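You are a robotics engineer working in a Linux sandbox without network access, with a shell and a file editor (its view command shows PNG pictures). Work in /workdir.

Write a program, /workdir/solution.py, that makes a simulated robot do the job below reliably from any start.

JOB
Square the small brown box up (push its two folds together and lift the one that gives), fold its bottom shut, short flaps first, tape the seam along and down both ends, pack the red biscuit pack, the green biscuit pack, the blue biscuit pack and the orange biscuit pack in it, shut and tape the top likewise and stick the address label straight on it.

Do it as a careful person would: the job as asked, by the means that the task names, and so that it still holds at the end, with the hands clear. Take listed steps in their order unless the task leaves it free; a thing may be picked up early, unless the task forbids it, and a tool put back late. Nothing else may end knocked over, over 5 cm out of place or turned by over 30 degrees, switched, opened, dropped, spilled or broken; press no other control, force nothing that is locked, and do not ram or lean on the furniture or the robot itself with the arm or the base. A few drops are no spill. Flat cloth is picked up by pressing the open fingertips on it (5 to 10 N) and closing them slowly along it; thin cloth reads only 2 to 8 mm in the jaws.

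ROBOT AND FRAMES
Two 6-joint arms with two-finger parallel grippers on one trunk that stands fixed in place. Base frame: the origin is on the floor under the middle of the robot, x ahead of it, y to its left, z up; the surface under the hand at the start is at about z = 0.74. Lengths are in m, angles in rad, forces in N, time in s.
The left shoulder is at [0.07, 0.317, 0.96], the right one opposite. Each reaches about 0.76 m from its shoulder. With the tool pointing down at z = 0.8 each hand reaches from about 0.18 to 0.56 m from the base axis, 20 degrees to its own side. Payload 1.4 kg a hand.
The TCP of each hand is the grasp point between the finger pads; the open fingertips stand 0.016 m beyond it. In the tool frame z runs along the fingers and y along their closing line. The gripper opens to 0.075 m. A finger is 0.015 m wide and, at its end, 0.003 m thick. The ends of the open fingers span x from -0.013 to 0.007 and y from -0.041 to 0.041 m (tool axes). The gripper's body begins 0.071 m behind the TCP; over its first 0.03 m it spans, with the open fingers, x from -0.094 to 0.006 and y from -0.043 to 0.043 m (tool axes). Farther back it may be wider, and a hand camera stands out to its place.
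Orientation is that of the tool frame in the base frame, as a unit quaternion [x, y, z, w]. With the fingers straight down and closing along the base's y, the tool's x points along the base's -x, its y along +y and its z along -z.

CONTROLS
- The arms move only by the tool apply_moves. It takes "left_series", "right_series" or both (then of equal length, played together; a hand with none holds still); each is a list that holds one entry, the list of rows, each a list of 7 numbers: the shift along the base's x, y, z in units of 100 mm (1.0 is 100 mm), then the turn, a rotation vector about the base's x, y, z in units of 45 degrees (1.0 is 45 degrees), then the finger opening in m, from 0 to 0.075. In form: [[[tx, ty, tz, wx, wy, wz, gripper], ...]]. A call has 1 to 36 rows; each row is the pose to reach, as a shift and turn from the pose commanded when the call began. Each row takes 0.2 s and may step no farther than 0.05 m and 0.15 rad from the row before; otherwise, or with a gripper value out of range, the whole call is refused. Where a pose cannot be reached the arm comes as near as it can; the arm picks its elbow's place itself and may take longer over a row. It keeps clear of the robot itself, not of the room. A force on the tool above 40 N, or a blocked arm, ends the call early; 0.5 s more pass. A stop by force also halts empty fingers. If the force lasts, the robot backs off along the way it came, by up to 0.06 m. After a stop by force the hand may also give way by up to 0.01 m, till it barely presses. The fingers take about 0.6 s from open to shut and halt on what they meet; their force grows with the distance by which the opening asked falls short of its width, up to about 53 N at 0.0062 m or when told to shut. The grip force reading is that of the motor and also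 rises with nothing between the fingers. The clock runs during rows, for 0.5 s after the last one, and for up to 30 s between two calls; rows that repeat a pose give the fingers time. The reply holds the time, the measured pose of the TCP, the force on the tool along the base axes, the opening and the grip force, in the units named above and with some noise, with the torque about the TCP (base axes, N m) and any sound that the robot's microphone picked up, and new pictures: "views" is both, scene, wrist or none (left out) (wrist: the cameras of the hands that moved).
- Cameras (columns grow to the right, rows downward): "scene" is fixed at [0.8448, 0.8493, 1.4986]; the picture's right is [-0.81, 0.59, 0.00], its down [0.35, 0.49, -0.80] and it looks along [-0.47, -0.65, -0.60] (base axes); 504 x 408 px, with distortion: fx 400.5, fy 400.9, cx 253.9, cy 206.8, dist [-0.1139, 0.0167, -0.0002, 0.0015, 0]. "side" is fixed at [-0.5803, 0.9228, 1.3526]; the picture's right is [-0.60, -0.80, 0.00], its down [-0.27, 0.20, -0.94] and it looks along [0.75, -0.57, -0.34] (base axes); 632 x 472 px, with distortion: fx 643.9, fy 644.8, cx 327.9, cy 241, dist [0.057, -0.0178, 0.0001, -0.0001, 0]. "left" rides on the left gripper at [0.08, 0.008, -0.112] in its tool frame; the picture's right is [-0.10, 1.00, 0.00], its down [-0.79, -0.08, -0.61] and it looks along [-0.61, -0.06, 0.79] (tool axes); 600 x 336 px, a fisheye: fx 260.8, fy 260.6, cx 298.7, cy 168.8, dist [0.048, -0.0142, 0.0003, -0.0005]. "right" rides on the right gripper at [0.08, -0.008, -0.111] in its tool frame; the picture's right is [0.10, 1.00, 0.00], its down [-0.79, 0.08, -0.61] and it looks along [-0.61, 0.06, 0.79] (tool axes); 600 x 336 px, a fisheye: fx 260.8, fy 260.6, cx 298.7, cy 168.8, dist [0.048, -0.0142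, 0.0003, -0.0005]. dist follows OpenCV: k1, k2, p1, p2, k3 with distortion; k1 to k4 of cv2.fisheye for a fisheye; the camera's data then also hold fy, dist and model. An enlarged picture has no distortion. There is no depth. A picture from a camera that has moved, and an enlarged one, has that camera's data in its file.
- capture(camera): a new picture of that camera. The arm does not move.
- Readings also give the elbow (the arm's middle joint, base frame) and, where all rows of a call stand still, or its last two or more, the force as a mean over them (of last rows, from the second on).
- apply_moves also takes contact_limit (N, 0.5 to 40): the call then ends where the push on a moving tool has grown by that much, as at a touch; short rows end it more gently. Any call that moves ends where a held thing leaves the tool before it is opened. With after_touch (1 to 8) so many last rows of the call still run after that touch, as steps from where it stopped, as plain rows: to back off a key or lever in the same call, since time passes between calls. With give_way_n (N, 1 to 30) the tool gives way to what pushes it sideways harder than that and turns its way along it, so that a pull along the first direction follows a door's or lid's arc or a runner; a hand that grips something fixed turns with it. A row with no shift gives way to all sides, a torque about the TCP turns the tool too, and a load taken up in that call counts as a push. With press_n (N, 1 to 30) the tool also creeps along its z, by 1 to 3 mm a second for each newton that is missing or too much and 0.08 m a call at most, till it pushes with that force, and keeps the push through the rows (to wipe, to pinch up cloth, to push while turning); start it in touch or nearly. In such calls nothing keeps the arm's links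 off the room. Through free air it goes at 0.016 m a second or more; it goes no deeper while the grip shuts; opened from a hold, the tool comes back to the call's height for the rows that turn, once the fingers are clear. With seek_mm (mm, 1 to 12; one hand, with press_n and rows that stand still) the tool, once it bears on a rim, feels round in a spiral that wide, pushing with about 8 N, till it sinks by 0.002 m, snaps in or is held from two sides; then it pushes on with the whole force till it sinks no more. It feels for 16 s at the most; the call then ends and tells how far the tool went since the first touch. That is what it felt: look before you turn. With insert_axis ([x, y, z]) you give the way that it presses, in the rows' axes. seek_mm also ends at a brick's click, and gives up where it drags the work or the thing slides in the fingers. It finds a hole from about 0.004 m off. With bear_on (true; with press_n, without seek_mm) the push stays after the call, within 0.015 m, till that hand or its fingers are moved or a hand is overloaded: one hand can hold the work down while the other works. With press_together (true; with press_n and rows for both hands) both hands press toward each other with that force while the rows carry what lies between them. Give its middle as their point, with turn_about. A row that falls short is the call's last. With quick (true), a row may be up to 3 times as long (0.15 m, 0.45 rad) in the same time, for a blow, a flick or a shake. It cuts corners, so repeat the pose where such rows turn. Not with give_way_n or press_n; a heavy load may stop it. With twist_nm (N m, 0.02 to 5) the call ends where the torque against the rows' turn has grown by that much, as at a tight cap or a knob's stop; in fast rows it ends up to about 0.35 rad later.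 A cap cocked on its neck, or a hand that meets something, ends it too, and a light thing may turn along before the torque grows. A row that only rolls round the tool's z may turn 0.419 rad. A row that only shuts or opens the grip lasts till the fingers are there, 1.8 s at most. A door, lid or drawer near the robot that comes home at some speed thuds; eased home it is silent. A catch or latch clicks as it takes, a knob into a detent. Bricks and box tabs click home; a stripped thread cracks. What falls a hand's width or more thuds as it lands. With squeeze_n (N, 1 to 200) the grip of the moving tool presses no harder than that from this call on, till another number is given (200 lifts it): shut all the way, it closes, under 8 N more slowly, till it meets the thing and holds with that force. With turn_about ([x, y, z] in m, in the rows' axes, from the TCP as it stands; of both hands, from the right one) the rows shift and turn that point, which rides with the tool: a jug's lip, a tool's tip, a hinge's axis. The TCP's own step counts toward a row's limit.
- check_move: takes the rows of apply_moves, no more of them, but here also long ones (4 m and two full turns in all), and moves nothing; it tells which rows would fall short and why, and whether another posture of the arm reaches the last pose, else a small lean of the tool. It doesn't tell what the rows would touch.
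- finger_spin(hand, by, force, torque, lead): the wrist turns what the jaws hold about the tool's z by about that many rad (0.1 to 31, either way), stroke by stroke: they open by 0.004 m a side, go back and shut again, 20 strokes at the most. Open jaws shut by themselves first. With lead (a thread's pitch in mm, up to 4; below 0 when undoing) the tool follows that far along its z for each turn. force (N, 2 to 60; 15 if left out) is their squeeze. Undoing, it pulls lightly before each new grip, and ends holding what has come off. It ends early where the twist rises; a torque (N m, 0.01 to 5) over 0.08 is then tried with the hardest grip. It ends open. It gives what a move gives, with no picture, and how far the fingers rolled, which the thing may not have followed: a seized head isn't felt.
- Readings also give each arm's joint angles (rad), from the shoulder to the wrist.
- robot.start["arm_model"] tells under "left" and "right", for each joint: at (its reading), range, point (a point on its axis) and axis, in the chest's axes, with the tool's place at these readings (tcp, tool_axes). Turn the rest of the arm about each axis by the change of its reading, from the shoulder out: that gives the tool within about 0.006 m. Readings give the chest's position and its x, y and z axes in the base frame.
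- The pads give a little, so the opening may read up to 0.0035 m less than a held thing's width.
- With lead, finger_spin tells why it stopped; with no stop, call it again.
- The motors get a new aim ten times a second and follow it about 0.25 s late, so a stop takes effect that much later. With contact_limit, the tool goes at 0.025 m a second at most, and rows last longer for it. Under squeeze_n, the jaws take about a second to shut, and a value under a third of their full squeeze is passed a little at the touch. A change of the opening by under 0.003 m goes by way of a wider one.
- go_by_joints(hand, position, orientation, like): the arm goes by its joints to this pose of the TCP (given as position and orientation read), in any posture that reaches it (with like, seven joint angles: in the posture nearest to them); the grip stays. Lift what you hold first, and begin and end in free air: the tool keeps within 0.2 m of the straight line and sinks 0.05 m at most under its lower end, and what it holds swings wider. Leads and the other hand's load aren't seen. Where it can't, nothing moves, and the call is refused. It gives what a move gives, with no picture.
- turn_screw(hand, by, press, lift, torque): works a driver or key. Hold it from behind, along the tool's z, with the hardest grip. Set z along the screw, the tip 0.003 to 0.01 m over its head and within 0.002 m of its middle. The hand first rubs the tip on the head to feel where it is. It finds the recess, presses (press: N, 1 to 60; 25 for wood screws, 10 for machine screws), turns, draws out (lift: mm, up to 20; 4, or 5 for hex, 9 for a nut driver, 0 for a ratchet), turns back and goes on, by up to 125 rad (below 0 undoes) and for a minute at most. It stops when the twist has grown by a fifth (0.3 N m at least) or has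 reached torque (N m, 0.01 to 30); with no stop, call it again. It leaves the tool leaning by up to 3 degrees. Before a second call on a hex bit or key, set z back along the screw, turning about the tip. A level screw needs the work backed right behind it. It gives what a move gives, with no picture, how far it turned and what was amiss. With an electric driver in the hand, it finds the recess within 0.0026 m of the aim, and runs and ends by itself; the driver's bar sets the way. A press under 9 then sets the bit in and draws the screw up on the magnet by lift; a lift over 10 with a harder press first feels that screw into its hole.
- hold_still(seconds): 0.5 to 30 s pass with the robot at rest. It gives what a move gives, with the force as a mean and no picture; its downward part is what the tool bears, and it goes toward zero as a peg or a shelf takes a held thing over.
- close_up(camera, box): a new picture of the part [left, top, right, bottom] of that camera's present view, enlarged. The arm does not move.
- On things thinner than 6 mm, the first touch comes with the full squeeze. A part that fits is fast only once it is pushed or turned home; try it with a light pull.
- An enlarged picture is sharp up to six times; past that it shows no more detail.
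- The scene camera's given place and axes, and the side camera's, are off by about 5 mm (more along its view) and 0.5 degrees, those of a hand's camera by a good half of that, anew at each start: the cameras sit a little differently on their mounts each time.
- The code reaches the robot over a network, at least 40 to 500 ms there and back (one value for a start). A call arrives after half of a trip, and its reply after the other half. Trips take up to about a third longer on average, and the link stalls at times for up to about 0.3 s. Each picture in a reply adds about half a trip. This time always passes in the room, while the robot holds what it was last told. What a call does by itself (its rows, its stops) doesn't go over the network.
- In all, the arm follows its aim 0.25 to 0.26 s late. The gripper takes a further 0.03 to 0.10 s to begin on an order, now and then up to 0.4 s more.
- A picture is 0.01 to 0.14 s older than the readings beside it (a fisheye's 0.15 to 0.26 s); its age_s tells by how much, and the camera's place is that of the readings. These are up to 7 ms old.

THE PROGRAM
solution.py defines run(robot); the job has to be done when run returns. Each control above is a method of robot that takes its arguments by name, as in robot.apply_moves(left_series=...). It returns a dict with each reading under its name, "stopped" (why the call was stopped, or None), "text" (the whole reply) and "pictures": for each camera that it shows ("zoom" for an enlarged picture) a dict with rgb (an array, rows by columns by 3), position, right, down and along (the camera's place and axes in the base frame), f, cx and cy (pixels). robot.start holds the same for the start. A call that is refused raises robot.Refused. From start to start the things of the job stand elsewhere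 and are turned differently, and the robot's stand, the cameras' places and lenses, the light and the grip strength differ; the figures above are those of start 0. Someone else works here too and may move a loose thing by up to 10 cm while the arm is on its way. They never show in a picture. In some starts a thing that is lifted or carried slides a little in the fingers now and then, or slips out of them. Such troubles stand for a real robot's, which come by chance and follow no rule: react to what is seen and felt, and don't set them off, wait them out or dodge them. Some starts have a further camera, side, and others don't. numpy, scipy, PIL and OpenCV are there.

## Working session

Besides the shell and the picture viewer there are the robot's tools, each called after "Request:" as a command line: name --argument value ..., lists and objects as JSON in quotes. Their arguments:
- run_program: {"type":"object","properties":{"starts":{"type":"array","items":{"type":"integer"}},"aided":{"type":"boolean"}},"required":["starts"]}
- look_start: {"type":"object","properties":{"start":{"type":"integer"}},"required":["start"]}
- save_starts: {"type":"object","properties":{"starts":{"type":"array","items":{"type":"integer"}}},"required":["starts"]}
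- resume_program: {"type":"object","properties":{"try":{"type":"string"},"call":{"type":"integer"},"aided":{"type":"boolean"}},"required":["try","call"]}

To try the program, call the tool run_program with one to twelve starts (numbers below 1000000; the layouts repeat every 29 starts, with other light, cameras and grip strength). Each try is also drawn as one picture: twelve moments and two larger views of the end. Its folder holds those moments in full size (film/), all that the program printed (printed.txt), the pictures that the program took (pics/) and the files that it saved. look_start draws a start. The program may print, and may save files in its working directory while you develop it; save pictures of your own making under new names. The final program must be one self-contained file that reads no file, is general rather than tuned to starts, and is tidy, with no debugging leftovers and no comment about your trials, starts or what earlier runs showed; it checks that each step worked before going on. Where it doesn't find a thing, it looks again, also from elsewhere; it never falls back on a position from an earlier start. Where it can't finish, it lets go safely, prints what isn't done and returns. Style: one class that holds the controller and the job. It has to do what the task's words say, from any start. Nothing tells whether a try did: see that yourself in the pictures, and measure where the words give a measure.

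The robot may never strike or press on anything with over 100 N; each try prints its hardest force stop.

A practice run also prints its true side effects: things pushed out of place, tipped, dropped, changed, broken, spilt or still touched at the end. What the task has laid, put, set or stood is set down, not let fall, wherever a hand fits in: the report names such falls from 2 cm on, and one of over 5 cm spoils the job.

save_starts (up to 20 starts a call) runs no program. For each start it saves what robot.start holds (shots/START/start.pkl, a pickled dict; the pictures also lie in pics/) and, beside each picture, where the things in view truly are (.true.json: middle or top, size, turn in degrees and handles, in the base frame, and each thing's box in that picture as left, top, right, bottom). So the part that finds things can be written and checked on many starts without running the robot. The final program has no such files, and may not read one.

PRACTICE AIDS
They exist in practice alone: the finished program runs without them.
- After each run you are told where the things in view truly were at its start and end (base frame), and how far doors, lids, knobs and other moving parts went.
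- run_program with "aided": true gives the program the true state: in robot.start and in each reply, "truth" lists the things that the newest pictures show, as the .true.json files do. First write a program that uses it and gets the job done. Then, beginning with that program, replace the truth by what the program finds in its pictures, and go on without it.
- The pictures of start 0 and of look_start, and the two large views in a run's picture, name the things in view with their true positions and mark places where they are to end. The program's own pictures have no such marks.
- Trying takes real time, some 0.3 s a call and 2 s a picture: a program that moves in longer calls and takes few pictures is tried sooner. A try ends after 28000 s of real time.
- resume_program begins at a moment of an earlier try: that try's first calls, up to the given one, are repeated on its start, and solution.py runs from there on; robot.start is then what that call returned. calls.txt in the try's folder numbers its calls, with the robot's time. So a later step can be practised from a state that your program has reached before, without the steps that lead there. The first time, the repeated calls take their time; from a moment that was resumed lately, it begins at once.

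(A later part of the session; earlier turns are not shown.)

View /workdir/pics/a.png

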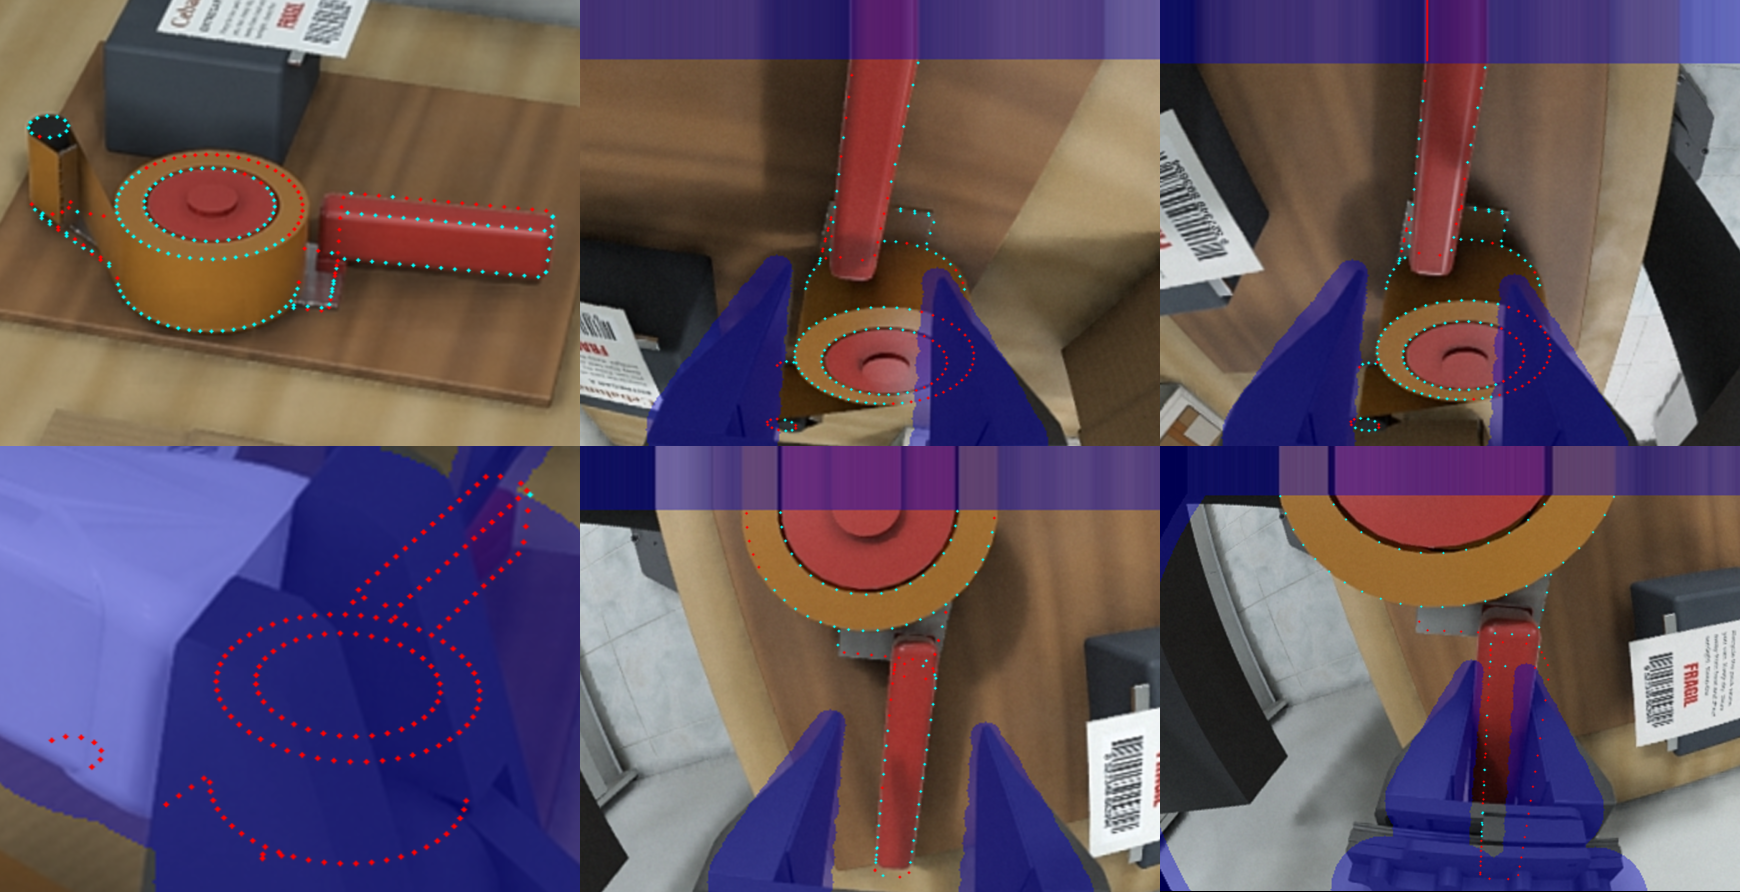

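```bash
cd /workdir && ls && cat build.sh && wc -l src/* && cat src/10_base.py src/20_vision.py
```

```text
__pycache__
body.py
build.sh
cal0.pkl
cal0.py
cal2.pkl
design.pkl
dev.py
ds.py
ed.py
err.pkl
hand.py
jfit.py
job.py
kin.py
l.sh
lay.py
lib.py
mock.py
mont.py
old
packer.py
packopt.py
pics
reach.py
reach2.py
refit.py
res.sh
runs
shots
show.py
solution.py
src
start0
stroke045.py
t_cal.py
t_cal2.py
t_design.py
t_err.py
t_find.py
t_fing.py
t_gun.py
t_reg.py
t_reg2.py
tr.py
v.sh
vis.py
#!/bin/bash
cd /workdir; cat src/*.py > packer.py; python3 -m pyflakes packer.py 2>/dev/null; python3 -c "import packer"
  321 src/10_base.py
   55 src/20_vision.py
   79 src/25_shapes.py
  130 src/30_fit.py
  126 src/35_find.py
   76 src/40_start.py
  137 src/50_box.py
  113 src/60_flaps.py
  154 src/70_tape.py
  142 src/80_pack.py
    8 src/90_run.py
 1341 total
"""Square up the small brown box, tape its bottom, pack it, tape its top and label it.

Lengths are in m and forces in N. Angles are in degrees, joint angles in rad.
A hand's way is a list of (position, axes, opening, force); a None or a missing entry keeps its value.
"""
from functools import lru_cache
from itertools import product
from types import SimpleNamespace

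import cv2
import numpy as np
from scipy.ndimage import map_coordinates
from scipy.spatial.transform import Rotation

EX, EY, UP = np.eye(3)
FLAT = np.array([1.0, 1.0, 0.0])
ZERO = np.zeros(3)
DEG = np.pi / 180


def rot(vector):
    return cv2.Rodrigues(np.asarray(vector, float) * DEG)[0]


def rx(angle):
    return rot(angle * EX)


def ry(angle):
    return rot(angle * EY)


def rz(angle):
    return rot(angle * UP)


def turn_of(axes):
    return Rotation.from_matrix(axes).as_rotvec() / DEG


def sin(angle):
    return np.sin(angle * DEG)


def cos(angle):
    return np.cos(angle * DEG)


def norm(vector):
    return np.linalg.norm(vector, axis=-1)


def unit(vector):
    return vector / (norm(vector)[..., None] + 1e-12)


def heading(vector):
    return np.arctan2(vector[1], vector[0]) / DEG


def wrap(angle, period=360):
    return (angle + period / 2) % period - period / 2


def aim(yaw=0.0, tilt=0.0):
    """Tool axes with the fingers down, tilted towards the heading yaw."""
    return rz(yaw) @ ry(180 - tilt)


def inward(arm, tilt, forward=0.0):
    """Tool axes with the fingers down, tilted towards the other hand and then forward."""
    return ry(-forward) @ rx(-arm.side * tilt) @ aim()


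def by_tip(axes, tip, y=0.0, z=0.016):
    """The tool pose that puts its point (0, y, z) at tip."""
    return tip - y * axes[:, 1] - z * axes[:, 2], axes


class Packer:
    """The controller and the job. A step that cannot be done raises RuntimeError."""

    # The arms: joint ranges, stiffness (N m / rad) and the lag that friction causes.
    LOW = np.array([-2.583, -1.536, 0.33, -1.536, 0.035, -2.059])
    HIGH = np.array([3.019, 2.059, 3.054, 1.536, 3.107, 2.059])
    STIFFNESS = np.array([80.0, 80.0, 80.0, 10.0, 10.0, 10.0])
    LAG = np.array([0.35, 1.12, 1.15, 1.35, 1.0, 1.05]) * DEG
    HAND = np.array([[0.044, 0, 0.1664], [0.0455, 0, 0.1645]])  # wrist to TCP, as read and as seen
    PLAY = np.array([0.17, 0.08, 0.06, 0.14, 0.25, 0.25])

    CALIBRATION = [(-10, -10, 130, 35, 65, -25), (-10, 35, 100, 75, 30, 5), (40, 50, 40, 75, 85, -95),
                   (60, 20, 115, 55, 145, -75), (85, 30, 85, 65, 140, 105)]

    TABLE = 0.74
    CARD, FLAP, SLOT = 0.0035, 0.075, 0.004
    ROLLER = np.array([0.2345, -0.0345, 0])  # in the gun's frame: x along the handle, z towards the hub
    NOISE = 3.0  # px, of one edge point
    SURE = 0.55  # the share of its edges by which a thing counts as seen
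    ON_TABLE = (0.008, 0.008, 0.0005, 3, 0.2, 0.2)
    IN_HAND = (0.004, 0.004, 0.004, 3, 3, 3)
    PACKS = {"red": (8, 12), "green": (110, 45), "blue": (218, 35), "orange": (30, 8)}  # hue and its leeway
    SHAPES = {
        **dict.fromkeys(PACKS, [((0, 0, 0), (0.05, 0.098, 0.038))]),
        "pack board": [((0, 0, 0), (0.2, 0.28, 0.008))],
        "tape board": [((0, 0, 0), (0.34, 0.3, 0.008))],
        "label": [((0, 0, 0), (0.114, 0.076, 0.0001))],
        "feeder": [((0, 0, 0), (0.114, 0.076, 0.0001)), ((0.03, 0, -0.038), (0.108, 0.118, 0.073))],
        "gun": [((0, 0, 0), (0.118, 0.02, 0.031)), ((0.131, 0.028, 0), (0.104, 0.048)),
                ((0.131, 0.028, 0), (0.073, 0.05)), (ROLLER, (0.024, 0.052)),
                ((0, 0, -0.028), ((0.06, 0.043), (0.06, -0.011), (0.238, -0.032), (0.241, -0.025), (0.163, 0.043), 0.002))],
    }

    def __init__(self, robot):
        self.robot = robot
        self.reply = robot.start
        self.random = np.random.default_rng(0)
        self.lenses = dict(robot.start["pictures"])
        self.fixed = [name for name in ("scene", "side") if name in self.lenses]
        self.left, self.right = self.arms = [
            SimpleNamespace(name=name, side=side, aim=(None, None, 0.075, ZERO), load=None, lever=ZERO)
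            for name, side in (("left", 1), ("right", -1))]
        self.known, self.slots, self.doubt = {}, {}, np.zeros((0, 0))
        self.things, self.gun_home = {}, None
        for arm in self.arms:
            self.assume(arm.name + " joints", [0, 0.4, 0.1, 0.7, 0, 0], [0.9, 0.7, 0.7, 2.2, 2.2, 3.2])
            self.assume(arm.name + " foot", [0.003, -0.001, 0, 0, -0.6, 0], [0.009, 0.003, 0.003, 0.3, 0.5, 0.1])
            self.assume(arm.name + " play", np.zeros(6), self.PLAY)
            self.assume(arm.name, [0, 0.001, -0.001, 0, 0, 0], [0.002, 0.002, 0.003] + [0.2] * 3)
            self.adopt(arm)
        for name in self.fixed:
            self.assume(name, np.zeros(6), [0.004] * 3 + [0.3] * 3)

    def assume(self, name, mean, spread):
        """Set what is believed of a thing or an error, and forget what was seen of it."""
        if name not in self.slots:
            self.slots[name] = len(self.doubt) + np.arange(len(mean))
            self.doubt = np.pad(self.doubt, (0, len(mean)))
        slots = self.slots[name]
        self.known[name] = np.array(mean, float)
        self.doubt[slots], self.doubt[:, slots] = 0, 0
        self.doubt[slots, slots] = np.square(spread)

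    # ------------------------------------------------------------------ arm model

    def forward(self, arm, q, known=None):
        """TCP, tool axes and the places of shoulder, elbow and wrist joints; with known errors, the true ones."""
        q, foot, swing = q / DEG, np.array([0.06, 0.3 * arm.side, 0.96]), np.eye(3)
        if known:
            q = q + known[arm.name + " joints"] + known[arm.name + " play"]
            foot, swing = foot + known[arm.name + " foot"][:3], rot(known[arm.name + " foot"][3:])
        swing = swing @ rz(-arm.side * q[0])
        shoulder = foot + 0.02 * swing[:, 0]
        elbow = shoulder + swing @ ry(q[1]) @ [0, 0, 0.264]
        wrist = elbow + swing @ ry(q[1] + q[2]) @ [-0.06, 0, 0.245]
        pitch = swing @ ry(q[1] + q[2] + q[3] - 90)
        knuckle = wrist + 0.0739 * pitch[:, 0]
        axes = pitch @ rz(arm.side * (q[4] - 90)) @ rx(-arm.side * q[5]) @ ry(90)
        return knuckle + axes @ self.HAND[1 if known else 0], axes, (shoulder, elbow, wrist, knuckle)

    def inverse(self, arm, p, axes):
        """The joint readings at which the tool truly has this pose, and how far they stay inside their ranges."""
        foot = self.known[arm.name + " foot"]
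        w = (p - axes @ self.HAND[1] - [0.06, 0.3 * arm.side, 0.96] - foot[:3]) @ rot(foot[3:])
        local = rz(-heading(w)) @ rot(-foot[3:]) @ axes
        yaw = np.arcsin(np.clip(local[1, 2], -1, 1))
        pitch = np.arctan2(-local[2, 2], local[0, 2])
        rest = (ry(pitch / DEG) @ rz(yaw / DEG)).T @ local
        out, high = norm(w[:2]) - 0.02 - 0.0739 * np.cos(pitch), w[2] + 0.0739 * np.sin(pitch)
        upper, lower, span = 0.264, 0.25224, np.hypot(out, high)
        bend = np.arccos(np.clip((span ** 2 - upper ** 2 - lower ** 2) / (2 * upper * lower), -1, 1))
        lift = np.arctan2(out, high) - np.arctan2(lower * np.sin(bend), upper + lower * np.cos(bend))
        bend += 0.24017
        q = np.array([-arm.side * heading(w) * DEG, lift, bend, pitch + np.pi / 2 - lift - bend,
                      np.pi / 2 + arm.side * yaw, -arm.side * np.arctan2(rest[1, 0], -rest[2, 0])])
        q -= (self.known[arm.name + " joints"] + self.known[arm.name + " play"]) * DEG
        return q, min((q - self.LOW).min(), (self.HIGH - q).min())

    def torques(self, arm, q, force, lever):
        """Joint torques that push with force at the point lever (tool axes)."""
        p, axes, (shoulder, elbow, wrist, knuckle) = self.forward(arm, q)
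        across = rz(-arm.side * q[0] / DEG)[:, 1]
        spin = np.array([-arm.side * UP, across, across, across,
                         arm.side * np.cross(unit(knuckle - wrist), across), -arm.side * axes[:, 2]])
        pivots = np.array([[0.06, 0.3 * arm.side, 0.96], shoulder, elbow, wrist, knuckle, knuckle])
        return (spin * np.cross(p + axes @ lever - pivots, force)).sum(1)

    def joints(self, arm):
        return np.delete(self.reply[arm.name + "_joint angles"], 2)

    def pose(self, arm):
        """Where the tool is, by the readings and the errors that the cameras found."""
        return self.forward(arm, self.joints(arm), self.known)[:2]

    def reading(self, arm):
        return (np.array(self.reply[arm.name + "_position"]),
                Rotation.from_quat(self.reply[arm.name + "_orientation"]).as_matrix())

    def width(self, arm):
        return self.reply[arm.name + "_width"]

    def body(self, arm, q, width):
        """The arm and its hand as balls (x, y, z, radius)."""
        p, axes, (shoulder, elbow, wrist, knuckle) = self.forward(arm, q, self.known)
        hand = [np.linspace((-0.044, 0, -0.115, 0.032), (-0.044, 0, -0.166, 0.034), 4),
                np.linspace((0, 0, -0.118, 0.007), (0.07, 0, -0.118, 0.007), 7)]
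        hand += [np.linspace((-0.008, y, -0.084, 0.014), (-0.081, y, -0.084, 0.014), 6)
                 for y in (-0.03, -0.01, 0.01, 0.03)]
        hand += [np.linspace((0.003, s * (width / 2 + 0.002), 0.013, 0.003),
                             (x, s * (width / 2 + 0.011), -0.055, 0.011), 12)
                 for s in (-1, 1) for x in (-0.003, -0.02, -0.037, -0.055, -0.085)]
        hand = np.vstack(hand + [(0.087, 0, -0.118, 0.018)])
        hand[:, :3] = p + hand[:, :3] @ axes.T
        across = rz(-arm.side * q[0] / DEG)[:, 1]
        crook = elbow + 0.05 * np.cross(unit(wrist - elbow), across)
        motor = knuckle + 0.06 * np.cross(unit(knuckle - wrist), across)
        links = [np.linspace((*a, 0.043), (*b, 0.038), n) for a, b, n in
                 ((shoulder, elbow, 12), (crook, wrist, 12), (wrist, knuckle, 3), (knuckle, motor, 3))]
        return np.vstack([hand] + links)

    # ------------------------------------------------------------------ moving

    def call(self, control, **arguments):
        reply = getattr(self.robot, control)(**arguments)
        if "left_position" in reply:
            self.reply = reply
        return reply

    def adopt(self, arm):
        """After a stop the robot's command is the measured pose."""
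        arm.sent = self.reading(arm)
        arm.course = self.joints(arm)
        arm.trend = np.zeros(6)
        arm.aim = (*self.pose(arm), arm.aim[2], ZERO)

    def sync(self, arm, p, axes):
        """Go by joints, after which the robot's command is known."""
        q = self.inverse(arm, p, axes)[0]
        sent = self.forward(arm, q)[:2]
        self.call("go_by_joints", hand=arm.name, position=sent[0].tolist(),
                  orientation=Rotation.from_matrix(sent[1]).as_quat().tolist())
        arm.sent, arm.course, arm.trend = sent, q, np.zeros(6)
        arm.aim = (p, axes, arm.aim[2], ZERO)

    @staticmethod
    def blend(a, b, share):
        return (a[0] + share * (b[0] - a[0]), rot(share * turn_of(b[1] @ a[1].T)) @ a[1],
                *(u + share * (v - u) for u, v in zip(a[2:], b[2:])))

    def refine(self, legs, step, turn):
        """Cut the legs (one list of the hands' waypoints for each moment) into short rows."""
        rows = []
        for before, after in zip(legs, legs[1:]):
            need = max(max(norm(b[0] - a[0]) / step, norm(turn_of(b[1] @ a[1].T)) / turn,
                           *(norm(v - u) / 3 for u, v in zip(a[3:], b[3:]))) for a, b in zip(before, after))
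            count = max(1, int(np.ceil(need - 1e-6)))
            rows += [[self.blend(a, b, (i + 1) / count) for a, b in zip(before, after)] for i in range(count)]
        return rows

    def command(self, arm, p, axes, grip, force):
        """The pose to command so that the soft joints reach p and axes and push with force."""
        q = self.inverse(arm, *self.easy(arm, p, axes, 0.02))[0]
        torque = self.torques(arm, q, force, arm.lever)
        if arm.load:
            torque += self.torques(arm, q, arm.load[0] * UP, arm.load[1])
        arm.trend = np.clip(arm.trend + (q - arm.course) / (0.15 * DEG), -1, 1)
        arm.course = q
        q = np.clip(q + self.LAG * arm.trend + torque / self.STIFFNESS, self.LOW + 0.01, self.HIGH - 0.01)
        return (*self.forward(arm, q)[:2], grip)

    def move(self, left=None, right=None, step=0.025, turn=4.6, hold=0, **options):
        """Play the hands' ways together."""
        arms, ways = zip(*[(arm, way if isinstance(way, list) else [way])
                           for arm, way in zip(self.arms, (left, right)) if way is not None])
        legs = [[arm.aim for arm in arms]]
        for i in range(max(map(len, ways))):
            legs.append([tuple(old if new is None else new
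                               for old, new in zip(last, (*way[min(i, len(way) - 1)], *[None] * 4)))
                         for last, way in zip(legs[-1], ways)])
        path = self.refine(legs, step, turn)
        rows = [[self.command(arm, *point) for arm, point in zip(arms, row)] for row in path + path[-1:] * hold]
        rows = self.refine([[(*arm.sent, arm.aim[2]) for arm in arms]] + rows, 0.048, 8.3)
        for arm, point in zip(arms, legs[-1]):
            arm.aim = point
        while rows:
            series = np.array([[[*(p - arm.sent[0]) * 10, *turn_of(axes @ arm.sent[1].T) / 45, np.clip(grip, 0, 0.075)]
                                for arm, (p, axes, grip) in zip(arms, row)] for row in rows[:36]])
            count = int(np.argmax(np.append(norm(series[..., 3:6]).max(1) > 3.6, True)))
            reply = self.call("apply_moves", **options,
                              **{arm.name + "_series": [series[:count, i].tolist()] for i, arm in enumerate(arms)})
            for arm, point in zip(arms, rows[count - 1]):
                arm.sent = point[:2]
            rows = rows[count:]
            if reply["stopped"] or "out of reach" in reply["text"]:
                for arm in self.arms if reply["stopped"] else arms:
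                    self.adopt(arm)
                raise RuntimeError(reply["stopped"] or "a pose is out of reach")

    def go(self, arm, *way, **options):
        """Move one hand along its waypoints."""
        self.move(**{arm.name: list(way)}, **options)

    def both(self, ways, **options):
        """Move both hands; ways(arm) gives each one's waypoints."""
        self.move(*map(ways, self.arms), **options)

    def swing(self, arm, p, axes, grip=None, **options):
        """Move one hand in a straight line in joint space."""
        a, b = self.inverse(arm, *arm.aim[:2])[0], self.inverse(arm, p, axes)[0]
        way = [(*self.forward(arm, q, self.known)[:2], grip, ZERO) for q in np.linspace(a, b, 7)[1:]]
        self.go(arm, *way, **{"turn": 7.5, "step": 0.04, **options})

    def easy(self, arm, p, axes, margin=0.05):
        """The pose, leaned outward as far as the ranges of elbow and wrist need."""
        for _ in range(14):
            q = self.inverse(arm, p, axes)[0]
            short = max((self.LOW[2] - q[2]) / 4 + margin, q[3] - self.HIGH[3] + margin) / DEG
            if short < 0.1:
                break
            axes = rot(-min(0.6 * short, 3) * rz(-arm.side * q[0] / DEG)[:, 1]) @ axes
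        return p, axes

    # ------------------------------------------------------------------ cameras

    def picture(self, name, point=None, radius=0.15):
        """A picture of that camera, or an enlarged one of what lies within radius of point."""
        if point is None:
            shot = self.call("capture", camera=name)["pictures"][name]
        else:
            lens = self.lenses[name]
            middle = self.project(lens, self.frame_of(lens), point)
            half = lens["f"] * radius / norm(point - lens["position"]) * np.array([1.2, 1.0])
            size = np.array(lens["rgb"].shape[1::-1])
            low = np.clip(middle - half, 0, size - 40)
            box = np.r_[low, np.clip(middle + half, low + 40, size)]
            shot = self.call("close_up", camera=name, box=box.astype(int).tolist())["pictures"]["zoom"]
        shot = dict(shot, name=name, joints={arm.name: self.joints(arm) for arm in self.arms},
                    widths={arm.name: self.width(arm) for arm in self.arms})
        for arm in self.arms:
            if arm.name == name:
                p, axes = self.forward(arm, self.joints(arm))[:2]
                place, frame = self.frame_of(shot)
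                shot["mount"] = axes.T @ (place - p), axes.T @ frame
        return shot

    @staticmethod
    def frame_of(shot):
        return np.array(shot["position"]), np.column_stack([shot["right"], shot["down"], shot["along"]])

    def camera(self, shot, known=None):
        """Where the camera truly stood, by what is known of its errors."""
        known, name = known or self.known, shot["name"]
        error = known[name]
        if name in self.fixed:
            place, frame = self.frame_of(shot)
            return place + error[:3], rot(error[3:]) @ frame
        p, axes = self.forward(getattr(self, name), shot["joints"][name], known)[:2]
        return p + axes @ (shot["mount"][0] + error[:3]), axes @ rot(error[3:]) @ shot["mount"][1]

    @staticmethod
    def project(shot, camera, points):
        x, y, z = np.moveaxis((points - camera[0]) @ camera[1], -1, 0)
        k = shot.get("dist")
        if shot.get("model") == "fisheye":
            r = np.hypot(x, y) + 1e-12
            t = np.minimum(np.arctan2(r, z), 1.7)
            scale = t * (1 + k[0] * t ** 2 + k[1] * t ** 4 + k[2] * t ** 6 + k[3] * t ** 8) / r
            x, y = x * scale, y * scale
        else:
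            x, y = x / np.maximum(z, 0.01), y / np.maximum(z, 0.01)
            if shot.get("model") == "radial":
                r2 = np.minimum(x * x + y * y, 1.5)
                scale = 1 + k[0] * r2 + k[1] * r2 ** 2 + k[4] * r2 ** 3
                x, y = (x * scale + 2 * k[2] * x * y + k[3] * (r2 + 2 * x * x),
                        y * scale + 2 * k[3] * x * y + k[2] * (r2 + 2 * y * y))
        return np.stack([shot["f"] * x + shot["cx"], shot.get("fy", shot["f"]) * y + shot["cy"]], -1)
```

```bash
cd /workdir && cat src/25_shapes.py src/30_fit.py src/35_find.py
```

```text
    # ------------------------------------------------------------------ shapes

    def expect(self, name, middle, yaw=0.0, stance=np.eye(3), spread=ON_TABLE, more=(), more_spread=()):
        """Say where a thing should be. Its unknowns: middle, yaw, two tilts, then those of its shape."""
        self.things[name] = stance
        self.assume(name, [*middle, yaw, 0, 0, *more], [*spread, *more_spread])

    def placed(self, name, known=None):
        """The middle and the axes of a thing."""
        values = (known or self.known)[name]
        return values[:3], rz(values[3]) @ ry(values[4]) @ rx(values[5]) @ self.things[name]

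    def solids(self, name, known):
        """A thing as prisms (middle, axes, size). A size is a diameter, two sides or corners, then a height."""
        middle, axes = self.placed(name, known)
        if name == "box":
            parts = self.panels(*known[name][6:])
        else:
            parts = [(np.array(part[0]), np.eye(3), part[1]) for part in self.SHAPES[name]]
        return [(middle + axes @ place, axes @ turn, size) for place, turn, size in parts]

    def panels(self, rack, *flaps):
        """Walls and flaps (far, left, near, right; upper ones first). The seam runs along y."""
        panels = []
        across = rz(rack) @ EX
        for i, (place, along) in enumerate([(0.075 * across, EY), (0.11 * EY, -across),
                                            (-0.075 * across, -EY), (-0.11 * EY, across)]):
            axes = np.column_stack([np.cross(along, UP), along, UP])
            place = place + self.CARD / 2 * axes[:, 0]
            length, height = (0.15, 0.0445) if i % 2 else (0.22, 0.048)
            panels.append((place, axes, (self.CARD, length, 2 * height)))
            for end, angle in ((1, flaps[i]), (-1, flaps[i + 4])):
                turned = axes @ ry(-end * angle)
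                panels.append((place + end * (height * UP + self.FLAP / 2 * turned[:, 2]), turned,
                               (self.CARD, length - self.SLOT, self.FLAP)))
        return panels

    @staticmethod
    @lru_cache(None)
    def prism(size):
        """A solid's edge points with points a little farther along, and its faces' normals and distances."""
        *plan, height = size
        if len(plan) == 1:
            angles = np.linspace(0, 360, int(plan[0] * 500), endpoint=False)
            plan = np.c_[cos(angles), sin(angles)] * plan / 2
        elif len(plan) == 2:
            plan = np.array([(-1, -1), (1, -1), (1, 1), (-1, 1)]) * plan / 2
        corners, half = np.pad(plan, ((0, 0), (0, 1))), height / 2 * UP
        sides = np.roll(corners, -1, 0) - corners
        lines = [(corner + end, side) for corner, side in zip(corners, sides) for end in (-half, half)]
        lines += [(corner - half, 2 * half) for corner in corners if len(corners) < 8]
        points = [[start + (i + 0.5 + ahead) / count * line for ahead in (0, 0.01)]
                  for start, line in lines for count in [round(norm(line) / 0.008)] for i in range(count)]
        normals = unit(np.cross(sides, UP))
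        return (np.array(points).swapaxes(0, 1), np.vstack([normals, UP, -UP]),
                np.r_[(normals * corners).sum(1), height / 2, height / 2])

    def outline(self, solids):
        return np.concatenate([middle + self.prism(size)[0] @ axes.T for middle, axes, size in solids], 1)

    def in_sight(self, name, eye, alone=False):
        """Which of a thing's edge points no solid hides from the eye."""
        solids = self.solids(name, self.known)
        points = self.outline(solids)[0]
        owner = np.concatenate([np.full(self.prism(solid[2])[0].shape[1], i) for i, solid in enumerate(solids)])
        others = [solid for other in self.things if other != name and not alone
                  for solid in self.solids(other, self.known)]
        seen = np.ones(len(points), bool)
        if name == "box":  # a shut seam shows no edge
            x, _, z = ((points - self.placed(name)[0]) @ self.placed(name)[1]).T
            seen = (np.abs(x) > 0.012) | (np.where(z > 0, *self.known[name][[7, 11]]) < 86)
        for i, (middle, axes, size) in enumerate(solids + others):
            grow = np.where((owner == i) | (i >= len(solids)), -0.0002, 0.0005)[:, None]
            _, normals, distances = self.prism(size)
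            rates = unit(eye - points) @ axes @ normals.T + 1e-9
            meets = (distances + grow - (points - middle) @ axes @ normals.T) / rates
            seen &= np.where(rates < 0, meets, 0).max(1, initial=0) >= np.where(rates > 0, meets, np.inf).min(1)
        return seen

    # ------------------------------------------------------------------ fitting shapes to pictures

    def edges(self, shot, blur=0):
        """Edge strength in eight directions; blurred, it is taken relative to its surroundings."""
        work = shot.setdefault("work", {})
        if not work:
            image = cv2.GaussianBlur(np.log(shot["rgb"].astype(np.float32) + 20), (0, 0), 0.9)
            gx, gy = (cv2.Sobel(image, cv2.CV_32F, *order) / 8 for order in ((1, 0), (0, 1)))
            maps = np.array([norm(gx * float(cos(a)) + gy * float(sin(a))) for a in np.arange(8) * 22.5])
            level = 0.012 + 2 * np.median(maps[:, ::4, ::4])
            maps = np.maximum(maps - 0.6 * np.roll(maps, 4, 0), 0)
            work["clear"] = self.clear(shot)
            work[0] = maps / (maps + level) * work["clear"]
        if blur not in work:
            def smooth(image, sigma):
                return cv2.GaussianBlur(image, (0, 0), sigma)

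            share = smooth(work["clear"], 2 * blur + 3) + 1e-3
            work[blur] = np.array([smooth(m - work["clear"] * smooth(m, 2 * blur + 3) / share, blur) for m in work[0]])
        return work[blur]

    def clear(self, shot):
        """1 where neither an arm nor the picture's rim is in the way."""
        height, width = shot["rgb"].shape[:2]
        mask = np.pad(np.ones((height - 4, width - 4), np.float32), 2)
        if shot.get("model") == "fisheye":
            rows, columns = np.ogrid[:height, :width]
            mask *= np.hypot(columns - shot["cx"], rows - shot["cy"]) < 290
        eye, axes = camera = self.camera(shot)
        for arm in self.arms:
            own = arm.name == shot["name"]
            balls = self.body(arm, shot["joints"][arm.name], shot["widths"][arm.name])
            balls = balls[(balls[:, :3] - eye) @ axes[:, 2] > 0.055]
            radii = shot["f"] * (balls[:, 3] + (0.002 if own else 0.005)) / norm(balls[:, :3] - eye)
            for middle, radius in zip(self.project(shot, camera, balls[:, :3]), radii):
                cv2.circle(mask, tuple(np.clip(middle, -5000, 5000).astype(int).tolist()), int(radius + 2), 0, -1)
        return mask

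    def pixels(self, shot, chosen, known):
        """Where the chosen edge points of each thing fall in the picture."""
        points = [self.outline(self.solids(name, known))[:, seen] for name, seen in chosen.items()]
        return self.project(shot, self.camera(shot, known), np.concatenate(points, 1))

    def linear(self, shot, names, keys):
        """Visible edge points: pixel, normal, direction, and the pixel's change with each unknown."""
        eye = self.camera(shot)[0]
        chosen = {name: self.in_sight(name, eye) for name in names}
        here, ahead = self.pixels(shot, chosen, self.known)
        owner = np.repeat(names, [seen.sum() for seen in chosen.values()])
        slopes = []
        for key in keys:
            for step in np.eye(len(self.known[key])) * 1e-5:
                slope, known = np.zeros_like(here), {**self.known, key: self.known[key] + step}
                if key in chosen:
                    slope[owner == key] = self.pixels(shot, {key: chosen[key]}, known)[0] - here[owner == key]
                elif key.startswith(shot["name"]):
                    slope = self.pixels(shot, chosen, known)[0] - here
                slopes.append(slope / 1e-5)
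        normal = unit(ahead - here)[:, ::-1] * [1, -1]
        keep = ((here > -30) & (here < np.array(shot["rgb"].shape[1::-1]) + 30)).all(1)
        return SimpleNamespace(shot=shot, pixel=here[keep], normal=normal[keep],
                               direction=np.round(heading(normal[keep].T) / 22.5).astype(int) % 8,
                               slope=np.stack(slopes, -1)[keep])

    def score(self, shot, blur, direction, pixel):
        maps = self.edges(shot, blur)
        x, y = (np.clip(pixel[..., i] + 0.5, 0, maps.shape[2 - i] - 1).astype(int) for i in (0, 1))
        return maps[direction, y, x].sum(-1)

    def search(self, views, root):
        """Draw guesses from the doubt, and narrow down on those whose edges match best."""
        slopes = np.concatenate([np.einsum("ni,nik->nk", view.normal, view.slope) for view in views]) @ root
        sizes, modes = np.linalg.svd(slopes / np.sqrt(len(slopes)), full_matrices=False)[1:]
        modes = modes[:max(1, (sizes > 0.4).sum())]
        moves = [(view.slope[::2] @ root @ modes.T).reshape(-1, len(modes)).T.astype(np.float32) for view in views]
        results = []
        for _ in range(3):
            mean, doubt = np.zeros(len(modes)), np.eye(len(modes))
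            for blur in [b for b in (6, 6, 4, 4, 4, 2.5, 2.5, 2.5) if b < norm(sizes)] + [1.5] * 3 + [0.8] * 3:
                guesses = self.random.multivariate_normal(mean, doubt, 500).astype(np.float32)
                scores = sum(self.score(view.shot, blur, view.direction[::2],
                                        view.pixel[::2] + (guesses @ move).reshape(500, -1, 2))
                             for view, move in zip(views, moves)) - 0.3 / blur * (guesses ** 2).sum(1)
                best = guesses[np.argsort(-scores)[:30]]
                mean, doubt = best.mean(0), 1.1 * np.cov(best.T).reshape(doubt.shape) + 0.15 * doubt
            results.append((scores.max(), mean @ modes))
        return max(results, key=lambda result: result[0])[1]

    def misses(self, view, shift, reach):
        """How far along its normal each point is from the nearest edge, and how strong that is."""
        steps = np.arange(-reach, reach + 0.1, 0.25)
        at = (view.pixel + shift)[:, None] + steps[:, None] * view.normal[:, None]
        profile = map_coordinates(self.edges(view.shot), [view.direction[:, None] + 0 * steps, at[..., 1], at[..., 0]],
                                  order=1)
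        profile = cv2.GaussianBlur(profile, (9, 1), 2, borderType=cv2.BORDER_REPLICATE)
        inner = profile[:, 1:-1]
        peaks = np.where((inner >= profile[:, :-2]) & (inner > profile[:, 2:]), inner, 0)
        best = np.argmax(peaks * np.exp(-0.5 * (steps[1:-1] / (0.6 * reach)) ** 2), 1)
        return steps[1:-1][best], peaks[np.arange(len(best)), best]

    def fit(self, shots, names, least=0.0):
        """Update what is known by the things' edges in the pictures. Gives the share of edges found."""
        keys = list(names) + [key for key in self.known if key.startswith(tuple(shot["name"] for shot in shots))]
        slots = np.concatenate([self.slots[key] for key in keys])
        root = np.linalg.cholesky(self.doubt[np.ix_(slots, slots)] + 1e-12 * np.eye(len(slots)))
        spread = np.linalg.solve(root, self.doubt[slots]).T
        before, z = self.known, np.zeros(len(slots))
        for reaches in ((), (4, 4, 3), (3, 2.5, 2.5)):
            views = [view for view in (self.linear(shot, names, keys) for shot in shots) if len(view.pixel) > 2]
            if sum(len(view.pixel) for view in views) < 10:
                self.known = before
                return 0.0
            step = np.zeros(len(z)) if reaches else self.search(views, root)
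            slopes = np.concatenate([np.einsum("ni,nik->nk", view.normal, view.slope) for view in views]) @ root
            for reach in reaches:
                miss, strength = np.concatenate([self.misses(view, view.slope @ root @ step, reach) for view in views], 1)
                weight = np.clip(2 * strength - 0.3, 0, 1) / (1 + (2.5 * miss / reach) ** 2) / self.NOISE ** 2
                sure = np.eye(len(z)) + slopes.T @ (weight[:, None] * slopes)
                step += np.linalg.solve(sure, slopes.T @ (weight * miss) - z - step)
            z += step
            self.known = {key: value + spread[self.slots[key]] @ z for key, value in before.items()}
        clear = np.concatenate([map_coordinates(view.shot["work"]["clear"], view.pixel.T[::-1], order=0)
                                for view in views])
        share = ((strength > 0.25) & (np.abs(miss) < 1.6)).sum() / (clear.sum() + 8)
        if share < least:
            self.known = before
        else:
            self.doubt = self.doubt - spread @ (np.eye(len(z)) - np.linalg.inv(sure)) @ spread.T
        return share

    # ------------------------------------------------------------------ finding things

    def tint(self, shot, name):
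        """How strongly each pixel has the colour of that pack."""
        hue, leeway = self.PACKS[name]
        hsv = cv2.cvtColor(shot["rgb"].astype(np.float32), cv2.COLOR_RGB2HSV)
        tint = cv2.blur(hsv[..., 1] * hsv[..., 2] * np.exp(-(wrap(hsv[..., 0] - hue) / leeway) ** 2), (9, 9))
        return tint / max(np.percentile(tint, 99.7), 20)

    def scan(self, shots, name, radius, turn):
        """The best few places and yaws for a thing within radius and turn of where it is expected."""
        start, found = self.known[name], []
        steps = np.arange(-radius, radius + 1e-6, 0.005)
        shifts = np.stack(np.meshgrid(steps, steps, [0]), -1).reshape(-1, 1, 3)
        tints = [self.tint(shot, name) if name in self.PACKS else None for shot in shots]
        reach = norm(self.outline(self.solids(name, self.known))[0] - start[:3]).max()
        for yaw in start[3] + np.linspace(-turn, turn, 1 + 2 * int(turn * DEG * reach / 0.008)):
            self.known[name] = np.r_[start[:3], yaw, start[4:]]
            scores = 0
            for shot, tint in zip(shots, tints):
                camera = self.camera(shot)
                points = self.outline(self.solids(name, self.known))[:, self.in_sight(name, camera[0], alone=True)]
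                points = points[:, self.random.permutation(points.shape[1])[:140]]
                here, ahead = self.project(shot, camera, points)
                direction = np.round(heading((ahead - here).T) / 22.5 + 4).astype(int) % 8
                blur = max(1.5, round(0.0025 * shot["f"] / norm(start[:3] - camera[0])))
                pixel = self.project(shot, camera, points[0] + shifts)
                scores = scores + self.score(shot, blur, direction, pixel) / len(here)
                if tint is not None:
                    inside = (pixel + pixel.mean(1, keepdims=True)) / 2
                    scores += 0.3 * map_coordinates(tint, inside[:, :20].T[::-1], order=0).mean(0)
            found += [(scores[i], np.r_[start[:3] + shifts[i, 0], yaw, start[4:]]) for i in np.argsort(-scores)[:6]]
        self.known[name], best = start, []
        found.sort(key=lambda item: -item[0])
        for score, values in found:
            if score >= 0.75 * found[0][0] and all(
                    norm(values[:2] - other[:2]) > 0.012 or abs(wrap(values[3] - other[3])) > 10 for other in best):
                best.append(values)
        return best[:4]

    def find(self, shots, name, radius=0.0, turn=0.0):
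        """Fit a thing where it is expected and, if that is poor, search round about. Gives the share of edges found."""
        known, doubt = self.known, self.doubt
        results = [] if turn > 45 else [(self.fit(shots, [name]), self.known, self.doubt)]
        if radius and not (results and results[0][0] > 0.78):
            spread = np.sqrt(np.diag(doubt))[self.slots[name]]
            spread[[0, 1, 3]] = 0.004, 0.004, 2
            self.known = dict(known)
            for values in self.scan(shots, name, radius, turn):
                self.known, self.doubt = dict(known), doubt.copy()
                self.assume(name, values, spread)
                results.append((self.fit(shots, [name]) - 0.02 * len(results), self.known, self.doubt))
        share, self.known, self.doubt = max(results + [(self.SURE, known, doubt)], key=lambda result: result[0])
        return share if share > self.SURE else 0.0

    def shots(self, cameras, point=None, radius=0.2):
        """Pictures of the resting robot's cameras, those of the fixed ones enlarged round point."""
        self.call("hold_still", seconds=0.5)
        for arm in self.arms:
            self.assume(arm.name + " play", np.zeros(6), self.PLAY)
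        return [self.picture(name, point if name in self.fixed else None, radius) for name in cameras]

    def glance(self, name, cameras=("scene", "left", "right"), radius=0.0):
        """Look for a thing from where the hands are."""
        if radius and "scene" not in cameras:
            return self.glance(name, cameras) or self.glance(name, (*self.fixed, *cameras), radius)
        points = self.outline(self.solids(name, self.known))[0]
        middle = (points.min(0) + points.max(0)) / 2
        shots = self.shots(cameras, middle, norm(points - middle).max() + 0.03 + radius / 2)
        return self.find(shots, name, radius, 30)

    def see(self, name, cameras=("scene", "left", "right")):
        """Look for a thing that may have been moved, if need be with the hands out of the way."""
        if not self.glance(name, cameras, 0.12):
            self.stand_back()
            if not self.glance(name, (*self.fixed, "left", "right"), 0.16):
                raise RuntimeError(f"cannot find the {name}")

    def come_to(self, name, cameras, move):
        """Move up to a thing and look at it again, until it is where it was thought to be."""
        for _ in range(4):
            values = self.known[name]
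            self.assume(name, values, self.ON_TABLE + (1,) * (len(values) - 6))
            move()
            aims = [arm.aim for arm in self.arms]
            self.see(name, cameras)
            change = self.known[name] - values
            if norm(change[:2]) < 0.015 and abs(change[3]) < 8 and all(
                    arm.aim is aimed for arm, aimed in zip(self.arms, aims)):
                return
        raise RuntimeError(f"the {name} does not stay in its place")

    # ------------------------------------------------------------------ holding things

    def grasped(self, arm, name, weight, centre=ZERO):
        """Note the tool's pose in the frame of the thing that it holds."""
        (p, axes), (middle, frame) = self.pose(arm), self.placed(name)
        arm.grasp = frame.T @ (p - middle), frame.T @ axes
        arm.load = weight, arm.grasp[1].T @ (centre - arm.grasp[0])

    @staticmethod
    def carrying(arm, place, frame, point=ZERO):
        """The tool pose that puts that point of the held thing at place."""
        return place + frame @ (arm.grasp[0] - point), frame @ arm.grasp[1]

    def carried(self, arm, point=ZERO):
        """Where that point of the held thing is, and the thing's axes."""
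        p, axes = self.pose(arm)
        frame = axes @ arm.grasp[1].T
        return p + frame @ (point - arm.grasp[0]), frame

    def check_grasp(self, arm, name, cameras):
        """See how the thing sits in the fingers now."""
        weight, centre = arm.load[0], arm.grasp[0] + arm.grasp[1] @ arm.load[1]
        for scale in (1, 3):
            middle, frame = self.carried(arm)
            self.expect(name, middle, 0, frame, scale * np.array(self.IN_HAND))
            if self.width(arm) > 0.01 and self.glance(name, cameras):
                return self.grasped(arm, name, weight, centre)
        raise RuntimeError(f"the {name} is not in the hand")

    def let_go(self, arm, opening):
        arm.load, arm.lever = None, ZERO
        self.go(arm, (), hold=1)
        self.go(arm, (None, None, opening), hold=2)
```

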